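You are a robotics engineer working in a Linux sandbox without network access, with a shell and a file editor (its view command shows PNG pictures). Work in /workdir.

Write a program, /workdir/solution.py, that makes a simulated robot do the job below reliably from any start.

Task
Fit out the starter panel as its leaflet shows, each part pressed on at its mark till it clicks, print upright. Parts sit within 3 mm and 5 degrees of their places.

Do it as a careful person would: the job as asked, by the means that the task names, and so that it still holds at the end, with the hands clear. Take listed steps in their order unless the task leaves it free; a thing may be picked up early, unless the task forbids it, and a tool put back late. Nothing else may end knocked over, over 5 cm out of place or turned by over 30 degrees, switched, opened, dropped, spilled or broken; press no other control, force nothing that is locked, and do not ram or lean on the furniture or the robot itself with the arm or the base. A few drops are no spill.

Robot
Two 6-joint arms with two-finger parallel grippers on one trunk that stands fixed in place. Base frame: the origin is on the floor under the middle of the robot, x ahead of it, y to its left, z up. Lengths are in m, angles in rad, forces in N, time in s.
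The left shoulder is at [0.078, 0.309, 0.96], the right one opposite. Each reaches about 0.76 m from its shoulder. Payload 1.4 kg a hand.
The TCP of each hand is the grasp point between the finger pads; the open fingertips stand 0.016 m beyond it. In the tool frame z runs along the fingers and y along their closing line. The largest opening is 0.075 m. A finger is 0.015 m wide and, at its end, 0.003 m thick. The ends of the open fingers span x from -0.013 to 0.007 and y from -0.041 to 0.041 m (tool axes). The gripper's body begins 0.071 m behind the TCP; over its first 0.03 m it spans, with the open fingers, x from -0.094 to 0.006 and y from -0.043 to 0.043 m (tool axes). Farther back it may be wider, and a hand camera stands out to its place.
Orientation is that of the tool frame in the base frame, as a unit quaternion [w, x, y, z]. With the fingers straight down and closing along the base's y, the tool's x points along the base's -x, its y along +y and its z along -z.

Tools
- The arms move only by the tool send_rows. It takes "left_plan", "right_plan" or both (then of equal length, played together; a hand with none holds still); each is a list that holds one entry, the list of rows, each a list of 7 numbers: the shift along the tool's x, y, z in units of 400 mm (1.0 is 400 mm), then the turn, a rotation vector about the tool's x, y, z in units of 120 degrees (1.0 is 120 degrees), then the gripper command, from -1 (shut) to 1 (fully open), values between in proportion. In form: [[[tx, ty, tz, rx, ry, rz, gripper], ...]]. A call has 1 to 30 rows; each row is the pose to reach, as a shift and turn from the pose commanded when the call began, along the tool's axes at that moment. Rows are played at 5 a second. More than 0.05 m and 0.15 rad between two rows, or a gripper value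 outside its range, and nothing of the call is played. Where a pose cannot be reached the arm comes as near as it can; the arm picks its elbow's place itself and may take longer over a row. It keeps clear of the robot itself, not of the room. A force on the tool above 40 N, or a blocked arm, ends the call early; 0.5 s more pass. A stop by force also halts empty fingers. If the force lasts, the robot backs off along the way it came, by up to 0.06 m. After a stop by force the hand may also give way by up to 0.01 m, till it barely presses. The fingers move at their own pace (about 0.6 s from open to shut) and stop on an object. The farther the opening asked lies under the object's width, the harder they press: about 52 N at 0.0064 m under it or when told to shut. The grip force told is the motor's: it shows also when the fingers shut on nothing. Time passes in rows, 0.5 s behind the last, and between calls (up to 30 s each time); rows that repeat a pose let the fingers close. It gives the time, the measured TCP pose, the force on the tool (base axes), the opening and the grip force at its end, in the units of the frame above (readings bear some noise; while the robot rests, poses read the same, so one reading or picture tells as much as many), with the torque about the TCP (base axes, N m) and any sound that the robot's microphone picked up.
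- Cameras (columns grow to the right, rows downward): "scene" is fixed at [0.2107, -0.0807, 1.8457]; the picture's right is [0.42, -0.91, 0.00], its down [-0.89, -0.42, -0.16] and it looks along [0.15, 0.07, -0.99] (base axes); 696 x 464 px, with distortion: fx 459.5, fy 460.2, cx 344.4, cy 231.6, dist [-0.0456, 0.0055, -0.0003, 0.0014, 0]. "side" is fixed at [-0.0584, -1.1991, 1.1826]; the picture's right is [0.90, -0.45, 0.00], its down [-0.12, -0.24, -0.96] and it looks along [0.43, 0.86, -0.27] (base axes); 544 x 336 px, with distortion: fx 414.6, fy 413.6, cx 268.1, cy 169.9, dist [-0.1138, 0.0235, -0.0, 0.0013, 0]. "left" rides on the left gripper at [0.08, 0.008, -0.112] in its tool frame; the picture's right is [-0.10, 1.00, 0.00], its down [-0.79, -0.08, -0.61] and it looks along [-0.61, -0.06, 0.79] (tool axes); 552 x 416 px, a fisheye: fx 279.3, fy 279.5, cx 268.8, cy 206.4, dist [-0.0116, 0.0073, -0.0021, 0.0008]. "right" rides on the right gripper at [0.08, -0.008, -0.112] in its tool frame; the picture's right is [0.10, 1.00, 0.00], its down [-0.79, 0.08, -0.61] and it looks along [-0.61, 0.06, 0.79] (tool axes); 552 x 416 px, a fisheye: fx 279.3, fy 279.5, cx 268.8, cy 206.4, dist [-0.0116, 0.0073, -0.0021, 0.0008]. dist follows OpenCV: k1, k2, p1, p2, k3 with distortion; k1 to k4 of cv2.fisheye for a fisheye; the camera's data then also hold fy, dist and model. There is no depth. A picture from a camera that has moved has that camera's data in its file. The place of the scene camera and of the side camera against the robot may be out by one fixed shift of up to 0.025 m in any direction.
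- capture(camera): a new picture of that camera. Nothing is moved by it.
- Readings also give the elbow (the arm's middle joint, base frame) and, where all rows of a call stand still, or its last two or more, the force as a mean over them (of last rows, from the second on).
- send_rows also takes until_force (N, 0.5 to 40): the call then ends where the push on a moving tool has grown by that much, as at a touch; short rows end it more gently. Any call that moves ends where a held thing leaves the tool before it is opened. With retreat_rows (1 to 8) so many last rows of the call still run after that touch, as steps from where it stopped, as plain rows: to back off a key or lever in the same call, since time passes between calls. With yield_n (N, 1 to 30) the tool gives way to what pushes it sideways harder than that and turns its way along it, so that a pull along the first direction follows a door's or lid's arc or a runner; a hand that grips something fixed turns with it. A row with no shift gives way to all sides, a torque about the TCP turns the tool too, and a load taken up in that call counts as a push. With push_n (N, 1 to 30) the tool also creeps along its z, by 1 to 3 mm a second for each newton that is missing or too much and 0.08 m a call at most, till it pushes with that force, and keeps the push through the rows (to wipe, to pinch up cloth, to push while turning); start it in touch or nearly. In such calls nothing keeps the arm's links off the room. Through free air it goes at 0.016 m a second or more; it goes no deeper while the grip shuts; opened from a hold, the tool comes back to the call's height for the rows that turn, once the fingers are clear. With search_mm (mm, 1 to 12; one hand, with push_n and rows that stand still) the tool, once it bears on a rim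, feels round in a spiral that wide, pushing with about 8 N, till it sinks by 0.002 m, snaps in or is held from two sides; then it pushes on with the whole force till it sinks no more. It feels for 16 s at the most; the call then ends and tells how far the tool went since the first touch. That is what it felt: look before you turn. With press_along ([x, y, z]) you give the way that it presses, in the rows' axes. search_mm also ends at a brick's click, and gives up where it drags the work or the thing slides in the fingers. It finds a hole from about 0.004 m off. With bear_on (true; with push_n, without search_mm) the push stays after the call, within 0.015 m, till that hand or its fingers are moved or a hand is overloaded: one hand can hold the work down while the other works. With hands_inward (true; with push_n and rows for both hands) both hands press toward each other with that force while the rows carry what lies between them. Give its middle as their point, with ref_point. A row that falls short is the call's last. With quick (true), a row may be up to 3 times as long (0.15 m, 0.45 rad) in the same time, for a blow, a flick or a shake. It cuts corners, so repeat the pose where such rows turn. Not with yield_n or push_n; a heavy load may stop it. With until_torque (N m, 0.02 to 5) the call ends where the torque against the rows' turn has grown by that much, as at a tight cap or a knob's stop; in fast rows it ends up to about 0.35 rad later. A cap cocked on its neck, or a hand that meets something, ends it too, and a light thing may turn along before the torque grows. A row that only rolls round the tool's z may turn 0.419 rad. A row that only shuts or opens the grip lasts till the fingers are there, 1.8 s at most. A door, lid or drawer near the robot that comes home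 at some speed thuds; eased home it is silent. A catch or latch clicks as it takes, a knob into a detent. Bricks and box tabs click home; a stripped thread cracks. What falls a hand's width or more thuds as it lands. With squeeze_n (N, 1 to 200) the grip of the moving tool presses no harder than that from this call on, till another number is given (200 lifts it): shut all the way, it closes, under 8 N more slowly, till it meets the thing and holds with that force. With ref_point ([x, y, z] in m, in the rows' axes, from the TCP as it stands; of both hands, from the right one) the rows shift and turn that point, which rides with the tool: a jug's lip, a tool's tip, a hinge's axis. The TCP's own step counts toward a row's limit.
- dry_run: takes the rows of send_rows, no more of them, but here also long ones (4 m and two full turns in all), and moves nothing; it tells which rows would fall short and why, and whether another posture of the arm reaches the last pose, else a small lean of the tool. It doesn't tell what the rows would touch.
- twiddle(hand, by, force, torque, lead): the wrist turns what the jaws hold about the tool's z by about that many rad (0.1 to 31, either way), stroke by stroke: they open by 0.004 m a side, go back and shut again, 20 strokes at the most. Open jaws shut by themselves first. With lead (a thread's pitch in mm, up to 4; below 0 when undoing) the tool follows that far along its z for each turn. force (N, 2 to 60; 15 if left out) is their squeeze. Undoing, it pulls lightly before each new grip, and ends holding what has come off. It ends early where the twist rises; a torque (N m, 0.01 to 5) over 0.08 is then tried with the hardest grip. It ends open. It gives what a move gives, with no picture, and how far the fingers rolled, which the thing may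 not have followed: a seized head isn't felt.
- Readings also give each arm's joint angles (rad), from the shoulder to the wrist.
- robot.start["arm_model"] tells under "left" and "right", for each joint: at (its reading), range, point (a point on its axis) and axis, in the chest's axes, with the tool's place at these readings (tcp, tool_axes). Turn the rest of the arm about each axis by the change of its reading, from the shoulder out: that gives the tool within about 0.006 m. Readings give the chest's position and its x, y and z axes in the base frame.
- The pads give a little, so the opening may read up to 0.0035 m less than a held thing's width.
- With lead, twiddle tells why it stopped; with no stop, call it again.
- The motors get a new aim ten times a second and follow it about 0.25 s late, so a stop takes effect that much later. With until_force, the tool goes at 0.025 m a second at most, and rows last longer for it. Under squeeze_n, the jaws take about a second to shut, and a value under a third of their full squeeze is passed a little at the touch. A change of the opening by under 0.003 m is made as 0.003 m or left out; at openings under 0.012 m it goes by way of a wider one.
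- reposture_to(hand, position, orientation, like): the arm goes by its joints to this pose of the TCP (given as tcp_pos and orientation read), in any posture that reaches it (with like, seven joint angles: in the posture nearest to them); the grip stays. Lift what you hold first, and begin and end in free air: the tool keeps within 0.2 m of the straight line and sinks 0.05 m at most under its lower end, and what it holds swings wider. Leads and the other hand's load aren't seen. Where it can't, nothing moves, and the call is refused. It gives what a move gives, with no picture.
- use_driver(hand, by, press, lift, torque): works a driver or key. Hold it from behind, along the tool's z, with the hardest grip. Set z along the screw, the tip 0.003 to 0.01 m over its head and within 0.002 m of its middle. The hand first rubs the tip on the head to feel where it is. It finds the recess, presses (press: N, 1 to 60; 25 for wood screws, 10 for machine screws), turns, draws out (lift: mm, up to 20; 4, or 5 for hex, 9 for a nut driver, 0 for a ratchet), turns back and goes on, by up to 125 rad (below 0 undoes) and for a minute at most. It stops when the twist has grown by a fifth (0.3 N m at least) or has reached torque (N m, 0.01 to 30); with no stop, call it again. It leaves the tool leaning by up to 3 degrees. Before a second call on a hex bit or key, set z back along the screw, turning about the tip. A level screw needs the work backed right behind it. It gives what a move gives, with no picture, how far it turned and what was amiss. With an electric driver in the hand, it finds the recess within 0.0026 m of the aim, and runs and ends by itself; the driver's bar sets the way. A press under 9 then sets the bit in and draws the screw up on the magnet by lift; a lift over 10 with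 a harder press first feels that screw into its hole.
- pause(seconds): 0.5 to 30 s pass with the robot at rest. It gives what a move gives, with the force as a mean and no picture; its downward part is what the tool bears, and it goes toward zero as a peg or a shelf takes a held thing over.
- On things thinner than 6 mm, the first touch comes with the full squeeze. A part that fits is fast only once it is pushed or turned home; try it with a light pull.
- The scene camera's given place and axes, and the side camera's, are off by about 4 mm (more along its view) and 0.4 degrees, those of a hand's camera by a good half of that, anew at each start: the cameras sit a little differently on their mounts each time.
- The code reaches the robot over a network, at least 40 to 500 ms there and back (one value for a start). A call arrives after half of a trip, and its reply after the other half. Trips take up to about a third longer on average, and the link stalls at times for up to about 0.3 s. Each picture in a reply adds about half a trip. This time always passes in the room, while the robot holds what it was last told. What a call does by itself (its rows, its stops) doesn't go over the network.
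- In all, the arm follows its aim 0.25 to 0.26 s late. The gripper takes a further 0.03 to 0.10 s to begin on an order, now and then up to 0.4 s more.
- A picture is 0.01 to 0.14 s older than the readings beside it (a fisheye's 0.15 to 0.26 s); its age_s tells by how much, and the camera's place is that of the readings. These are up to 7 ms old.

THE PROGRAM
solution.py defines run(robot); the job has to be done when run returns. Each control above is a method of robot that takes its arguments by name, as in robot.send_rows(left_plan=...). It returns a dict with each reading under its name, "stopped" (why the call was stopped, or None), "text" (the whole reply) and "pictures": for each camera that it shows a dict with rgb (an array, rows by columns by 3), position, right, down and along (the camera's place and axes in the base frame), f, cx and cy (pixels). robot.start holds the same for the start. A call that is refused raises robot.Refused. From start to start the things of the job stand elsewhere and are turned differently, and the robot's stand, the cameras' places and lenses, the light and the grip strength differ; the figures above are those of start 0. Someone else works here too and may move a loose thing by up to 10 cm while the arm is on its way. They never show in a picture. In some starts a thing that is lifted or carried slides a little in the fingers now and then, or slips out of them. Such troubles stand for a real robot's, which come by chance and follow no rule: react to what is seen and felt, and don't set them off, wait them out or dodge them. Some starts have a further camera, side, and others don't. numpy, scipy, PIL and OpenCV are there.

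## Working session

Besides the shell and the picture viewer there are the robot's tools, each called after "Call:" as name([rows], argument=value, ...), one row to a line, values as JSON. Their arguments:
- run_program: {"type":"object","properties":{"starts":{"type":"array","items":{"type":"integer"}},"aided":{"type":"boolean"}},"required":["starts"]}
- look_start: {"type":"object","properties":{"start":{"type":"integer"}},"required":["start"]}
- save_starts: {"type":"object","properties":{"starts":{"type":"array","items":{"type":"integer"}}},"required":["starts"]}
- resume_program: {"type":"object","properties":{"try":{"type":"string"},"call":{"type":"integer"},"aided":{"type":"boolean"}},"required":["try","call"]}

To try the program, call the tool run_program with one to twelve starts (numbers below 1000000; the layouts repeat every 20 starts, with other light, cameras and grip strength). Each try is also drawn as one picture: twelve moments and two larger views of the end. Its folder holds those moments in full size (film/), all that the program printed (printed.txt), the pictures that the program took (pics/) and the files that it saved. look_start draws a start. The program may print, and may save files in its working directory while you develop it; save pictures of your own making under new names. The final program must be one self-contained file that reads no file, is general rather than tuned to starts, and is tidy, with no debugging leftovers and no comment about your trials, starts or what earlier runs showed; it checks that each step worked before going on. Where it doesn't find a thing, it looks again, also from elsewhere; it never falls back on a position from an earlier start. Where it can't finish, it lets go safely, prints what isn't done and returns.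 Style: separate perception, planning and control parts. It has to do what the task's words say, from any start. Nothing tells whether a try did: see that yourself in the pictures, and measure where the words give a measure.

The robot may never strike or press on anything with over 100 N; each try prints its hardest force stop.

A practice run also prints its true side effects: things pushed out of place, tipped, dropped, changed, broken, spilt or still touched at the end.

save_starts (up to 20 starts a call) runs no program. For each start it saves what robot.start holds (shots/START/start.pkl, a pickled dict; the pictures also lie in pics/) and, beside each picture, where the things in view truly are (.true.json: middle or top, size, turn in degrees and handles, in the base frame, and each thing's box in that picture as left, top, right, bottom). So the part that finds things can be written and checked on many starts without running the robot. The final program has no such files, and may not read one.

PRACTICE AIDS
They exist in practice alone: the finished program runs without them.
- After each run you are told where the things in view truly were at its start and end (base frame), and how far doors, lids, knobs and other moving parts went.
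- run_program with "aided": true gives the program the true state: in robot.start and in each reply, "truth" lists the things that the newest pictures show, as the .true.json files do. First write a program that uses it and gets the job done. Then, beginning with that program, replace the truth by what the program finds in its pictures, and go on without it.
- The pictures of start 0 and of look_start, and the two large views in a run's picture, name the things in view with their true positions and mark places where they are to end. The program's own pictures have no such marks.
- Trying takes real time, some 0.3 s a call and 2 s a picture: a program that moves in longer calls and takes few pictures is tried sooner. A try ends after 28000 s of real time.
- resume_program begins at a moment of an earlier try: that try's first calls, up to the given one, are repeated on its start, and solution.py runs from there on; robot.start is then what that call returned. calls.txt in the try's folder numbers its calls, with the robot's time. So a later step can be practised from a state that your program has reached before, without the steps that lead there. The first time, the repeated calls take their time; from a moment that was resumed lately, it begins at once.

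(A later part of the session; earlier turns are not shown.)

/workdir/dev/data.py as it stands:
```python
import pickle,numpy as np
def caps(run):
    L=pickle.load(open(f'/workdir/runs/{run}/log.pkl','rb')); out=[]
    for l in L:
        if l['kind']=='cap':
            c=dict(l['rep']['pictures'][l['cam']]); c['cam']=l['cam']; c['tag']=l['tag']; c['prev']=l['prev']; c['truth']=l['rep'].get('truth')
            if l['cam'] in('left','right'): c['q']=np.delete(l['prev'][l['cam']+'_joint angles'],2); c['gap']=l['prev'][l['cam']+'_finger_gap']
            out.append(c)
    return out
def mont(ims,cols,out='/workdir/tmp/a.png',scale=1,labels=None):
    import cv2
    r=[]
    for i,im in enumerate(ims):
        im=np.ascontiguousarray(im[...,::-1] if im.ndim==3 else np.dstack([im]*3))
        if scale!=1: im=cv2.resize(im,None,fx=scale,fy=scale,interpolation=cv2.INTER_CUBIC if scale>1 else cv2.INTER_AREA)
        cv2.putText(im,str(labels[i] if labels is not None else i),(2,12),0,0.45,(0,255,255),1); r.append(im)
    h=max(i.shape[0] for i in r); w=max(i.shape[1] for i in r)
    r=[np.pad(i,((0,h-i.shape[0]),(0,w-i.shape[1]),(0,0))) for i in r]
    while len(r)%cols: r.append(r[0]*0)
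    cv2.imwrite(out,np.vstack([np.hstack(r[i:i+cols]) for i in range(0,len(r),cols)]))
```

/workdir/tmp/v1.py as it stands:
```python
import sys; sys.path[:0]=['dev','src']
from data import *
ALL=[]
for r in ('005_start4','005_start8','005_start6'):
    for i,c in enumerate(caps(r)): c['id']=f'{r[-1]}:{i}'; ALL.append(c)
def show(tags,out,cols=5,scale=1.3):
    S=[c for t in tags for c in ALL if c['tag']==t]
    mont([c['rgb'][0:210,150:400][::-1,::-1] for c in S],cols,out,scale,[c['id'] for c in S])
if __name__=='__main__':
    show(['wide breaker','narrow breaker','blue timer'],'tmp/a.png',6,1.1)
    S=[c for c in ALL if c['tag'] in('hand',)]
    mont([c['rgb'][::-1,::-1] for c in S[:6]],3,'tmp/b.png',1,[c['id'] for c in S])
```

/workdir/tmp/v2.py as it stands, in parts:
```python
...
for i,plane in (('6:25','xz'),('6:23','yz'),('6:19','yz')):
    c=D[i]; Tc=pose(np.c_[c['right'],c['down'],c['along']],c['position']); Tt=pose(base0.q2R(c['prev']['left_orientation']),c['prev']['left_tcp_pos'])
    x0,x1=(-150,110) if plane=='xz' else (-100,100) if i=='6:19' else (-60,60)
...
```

View /workdir/tmp/a.png

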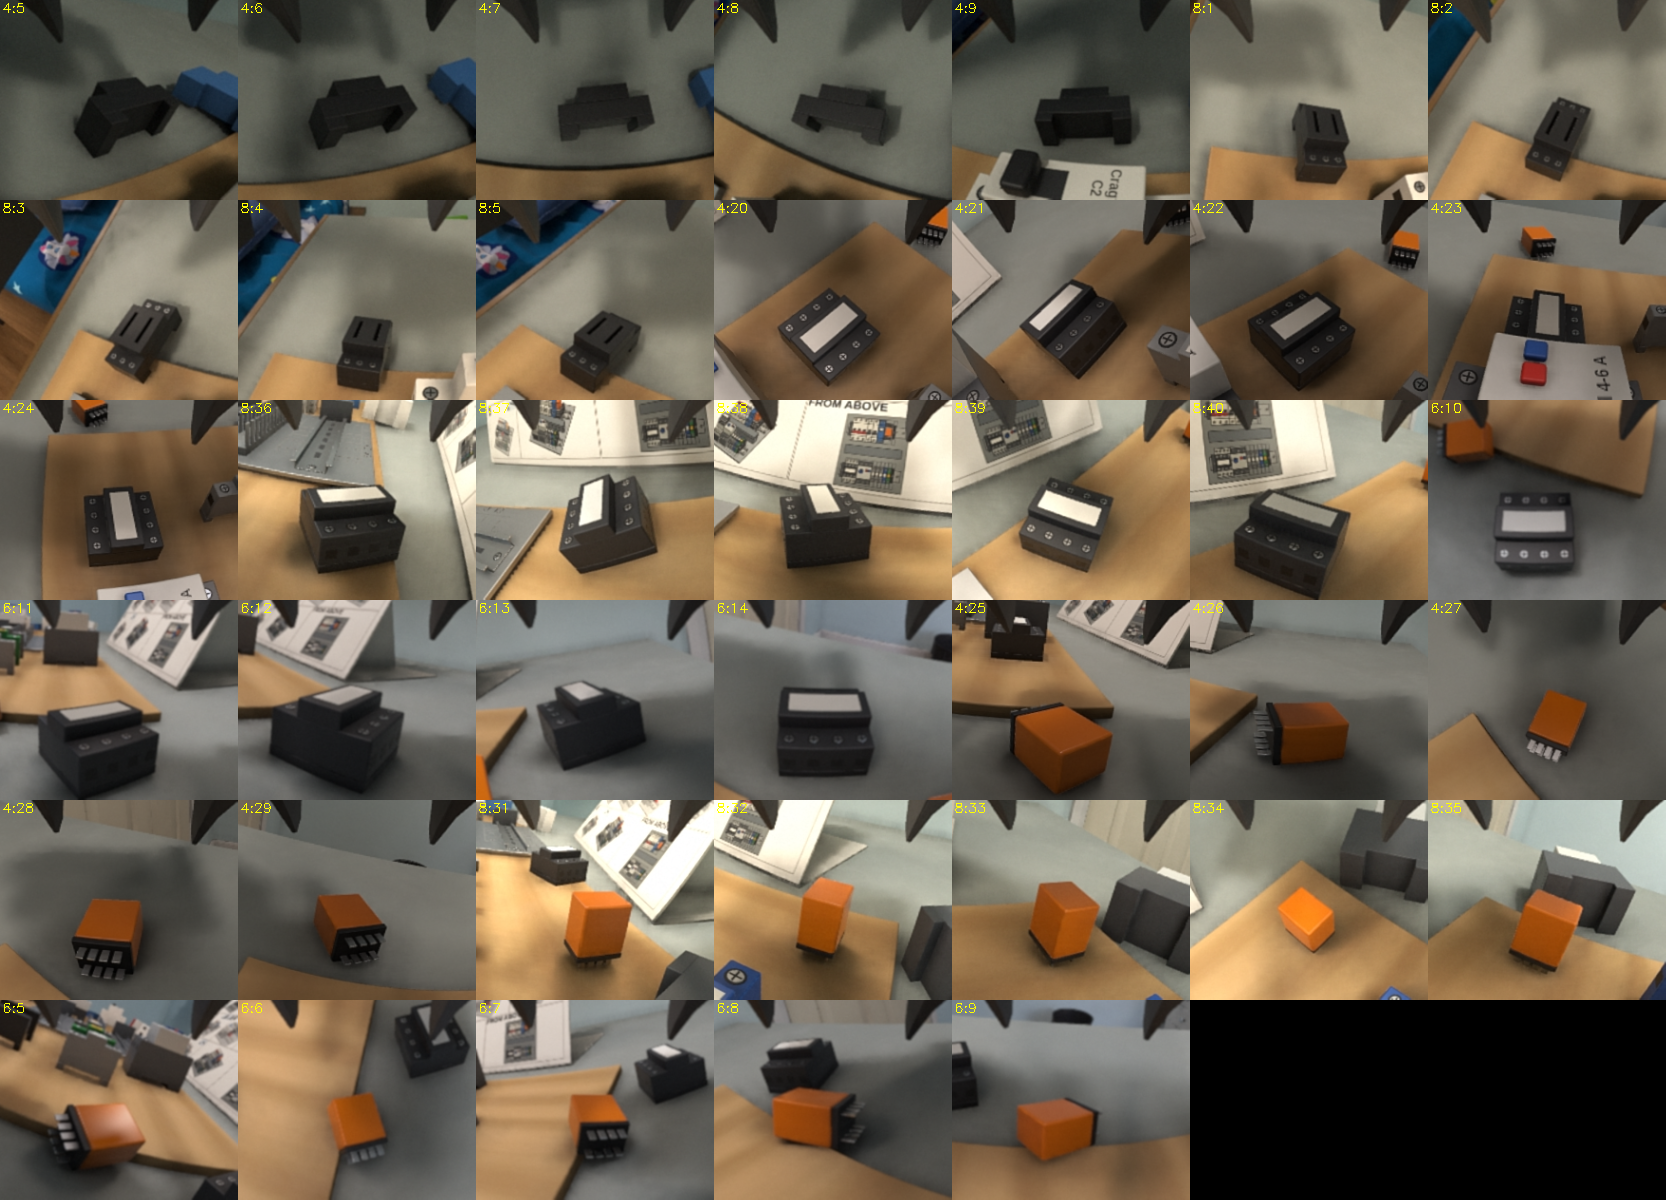

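View /workdir/tmp/b.png

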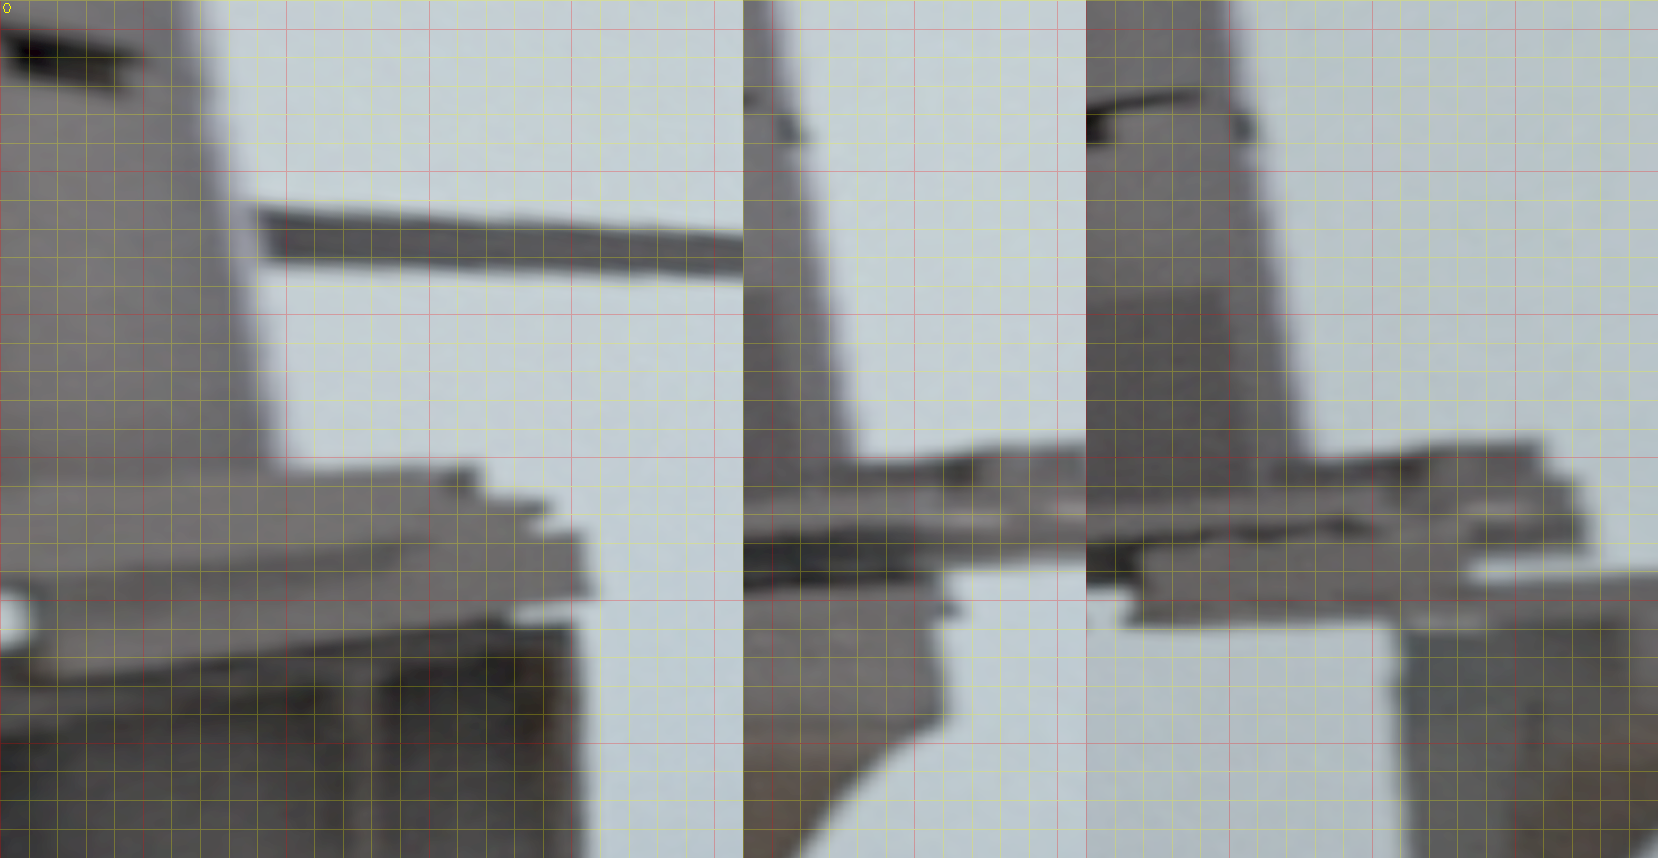

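Call:
run_program(starts=[4,8,6], aided=true)

```text
start 4: the program ran to its end; ended at 134 s after 90 calls; force stops 0; side effects: none; picture: runs/006_start4/film.png
truly, at the start (base frame, m): wide breaker middle [0.458, 0.19, 0.766], turned -90.0 degrees; narrow breaker middle [0.458, 0.325, 0.766], turned -90.0 degrees; narrow breaker middle [0.338, 0.325, 0.766], turned -90.0 degrees; blue timer middle [0.436, 0.4, 0.736], turned 90.0 degrees; relay socket middle [0.323, 0.408, 0.733], turned -83.0 degrees; end stop middle [0.253, -0.22, 0.734], turned -81.0 degrees; rail contactor middle [0.338, 0.185, 0.768], turned -90.0 degrees; overload relay middle [0.473, -0.18, 0.765], turned -90.0 degrees; grey terminal middle [0.383, -0.165, 0.75], turned -90.0 degrees; grey terminal middle [0.383, -0.265, 0.75], turned -90.0 degrees; grey terminal middle [0.231, -0.172, 0.735], turned 147.0 degrees; blue terminal middle [0.286, -0.375, 0.734], turned -90.0 degrees; green terminal middle [0.319, -0.159, 0.735], turned -66.0 degrees; end stop middle [0.243, -0.269, 0.734], turned -117.0 degrees; orange relay middle [0.485, -0.407, 0.73], turned -62.0 degrees; black contact block middle [0.473, -0.258, 0.745], turned -90.0 degrees
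truly, at the end (base frame, m): wide breaker middle [0.458, 0.19, 0.766], turned -90.0 degrees; narrow breaker middle [0.458, 0.325, 0.766], turned -90.0 degrees; narrow breaker middle [0.338, 0.325, 0.766], turned -90.0 degrees; blue timer middle [0.436, 0.4, 0.736], turned 90.0 degrees; relay socket middle [0.323, 0.408, 0.733], turned -83.0 degrees; end stop middle [0.253, -0.22, 0.734], turned -81.0 degrees; rail contactor middle [0.355, 0.236, 0.768], turned -87.0 degrees; overload relay middle [0.473, -0.18, 0.765], turned -90.0 degrees; grey terminal middle [0.383, -0.165, 0.75], turned -90.0 degrees; grey terminal middle [0.383, -0.265, 0.75], turned -90.0 degrees; grey terminal middle [0.231, -0.172, 0.735], turned 145.0 degrees; blue terminal middle [0.286, -0.375, 0.734], turned -90.0 degrees; green terminal middle [0.319, -0.159, 0.735], turned -65.0 degrees; end stop middle [0.243, -0.269, 0.734], turned -117.0 degrees; orange relay middle [0.485, -0.407, 0.73], turned -62.0 degrees; black contact block middle [0.473, -0.258, 0.745], turned -90.0 degrees

start 8: the program ran to its end; ended at 140 s after 89 calls; force stops 0; side effects: none; picture: runs/006_start8/film.png
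truly, at the start (base frame, m): wide breaker middle [0.551, 0.195, 0.752], turned 0.0 degrees; narrow breaker middle [0.458, 0.325, 0.766], turned -90.0 degrees; narrow breaker middle [0.338, 0.325, 0.766], turned -90.0 degrees; blue timer middle [0.458, 0.268, 0.764], turned -90.0 degrees; relay socket middle [0.267, 0.381, 0.74], turned -4.0 degrees; end stop middle [0.236, 0.015, 0.734], turned -29.0 degrees; rail contactor middle [0.384, 0.156, 0.751], turned -42.0 degrees; overload relay middle [0.47, -0.422, 0.742], turned 113.0 degrees; grey terminal middle [0.39, -0.158, 0.735], turned 175.0 degrees; grey terminal middle [0.383, -0.265, 0.75], turned -90.0 degrees; grey terminal middle [0.242, -0.265, 0.735], turned 19.0 degrees; blue terminal middle [0.383, -0.315, 0.75], turned -90.0 degrees; green terminal middle [0.383, -0.215, 0.75], turned -90.0 degrees; end stop middle [0.25, -0.171, 0.734], turned 59.0 degrees; orange relay middle [0.473, -0.325, 0.749], turned -90.0 degrees; black contact block middle [0.5, -0.175, 0.745], turned 24.0 degrees
truly, at the end (base frame, m): wide breaker middle [0.617, 0.24, 0.746], turned 82.0 degrees; narrow breaker middle [0.458, 0.325, 0.766], turned -90.0 degrees; narrow breaker middle [0.338, 0.325, 0.766], turned -90.0 degrees; blue timer middle [0.458, 0.268, 0.764], turned -90.0 degrees; relay socket middle [0.267, 0.381, 0.74], turned -4.0 degrees; end stop middle [0.236, 0.015, 0.734], turned -31.0 degrees; rail contactor middle [0.384, 0.156, 0.751], turned -52.0 degrees; overload relay middle [0.47, -0.422, 0.742], turned 113.0 degrees; grey terminal middle [0.39, -0.158, 0.735], turned -178.0 degrees; grey terminal middle [0.383, -0.265, 0.75], turned -90.0 degrees; grey terminal middle [0.242, -0.265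, 0.735], turned 20.0 degrees; blue terminal middle [0.383, -0.315, 0.75], turned -90.0 degrees; green terminal middle [0.383, -0.215, 0.75], turned -90.0 degrees; end stop middle [0.25, -0.171, 0.734], turned 60.0 degrees; orange relay middle [0.473, -0.325, 0.749], turned -90.0 degrees; black contact block middle [0.5, -0.175, 0.745], turned 24.0 degrees

start 6: the program ran to its end; ended at 184 s after 93 calls; force stops 0; side effects: none; picture: runs/006_start6/film.png
truly, at the start (base frame, m): wide breaker middle [0.583, 0.254, 0.755], turned 0.0 degrees; narrow breaker middle [0.508, 0.375, 0.766], turned -90.0 degrees; narrow breaker middle [0.388, 0.375, 0.766], turned -90.0 degrees; blue timer middle [0.459, 0.459, 0.735], turned 82.0 degrees; relay socket middle [0.388, 0.312, 0.744], turned -90.0 degrees; end stop middle [0.348, -0.165, 0.745], turned -90.0 degrees; rail contactor middle [0.388, 0.235, 0.768], turned -90.0 degrees; overload relay middle [0.523, -0.13, 0.765], turned -90.0 degrees; grey terminal middle [0.433, -0.115, 0.75], turned -90.0 degrees; grey terminal middle [0.433, -0.215, 0.75], turned -90.0 degrees; grey terminal middle [0.282, -0.142, 0.735], turned -136.0 degrees; blue terminal middle [0.283, -0.277, 0.735], turned -16.0 degrees; green terminal middle [0.433, -0.165, 0.75], turned -90.0 degrees; end stop middle [0.348, -0.215, 0.745], turned -90.0 degrees; orange relay middle [0.44, -0.329, 0.737], turned -90.0 degrees; black contact block middle [0.518, -0.372, 0.736], turned -158.0 degrees
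truly, at the end (base frame, m): wide breaker middle [0.583, 0.254, 0.755], turned 0.0 degrees; narrow breaker middle [0.508, 0.375, 0.766], turned -90.0 degrees; narrow breaker middle [0.388, 0.375, 0.766], turned -90.0 degrees; blue timer middle [0.459, 0.459, 0.735], turned 82.0 degrees; relay socket middle [0.388, 0.312, 0.744], turned -90.0 degrees; end stop middle [0.348, -0.165, 0.745], turned -90.0 degrees; rail contactor middle [0.388, 0.235, 0.768], turned -90.0 degrees; overload relay middle [0.51, -0.158, 0.765], turned -89.0 degrees; grey terminal middle [0.433, -0.115, 0.75], turned -90.0 degrees; grey terminal middle [0.433, -0.215, 0.75], turned -90.0 degrees; grey terminal middle [0.282, -0.142, 0.735], turned -137.0 degrees; blue terminal middle [0.283, -0.277, 0.735], turned -16.0 degrees; green terminal middle [0.433, -0.165, 0.75], turned -90.0 degrees; end stop middle [0.348, -0.215, 0.745], turned -90.0 degrees; orange relay middle [0.44, -0.329, 0.737], turned -90.0 degrees; black contact block middle [0.518, -0.372, 0.736], turned -158.0 degrees
```

```bash
cd /workdir; sed -i "s/c=D\[i\]; Tc/c=D[i]; c['prev']=D['6:%d'%(int(i[2:])+1)]['prev']; Tc/; s/^show.*//" tmp/v2.py; python3 tmp/v2.py
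sed -i "s/for r in ('005_start4','005_start8','005_start6'):/for r in ('005_start4','005_start8','005_start6','006_start4','006_start8','006_start6'):/; s/f'{r\[-1\]}:{i}'/f'{r[-1]}:{i+(100 if r[2]==\"6\" else 0)}'/" tmp/v1.py
cd /workdir; python3 -c "
import sys; sys.path.insert(0,'tmp')
from v1 import *
show(['wide breaker','narrow breaker','blue timer','rail contactor','overload relay'],'tmp/a.png',7,.95)"
```

```text
(no output)
```

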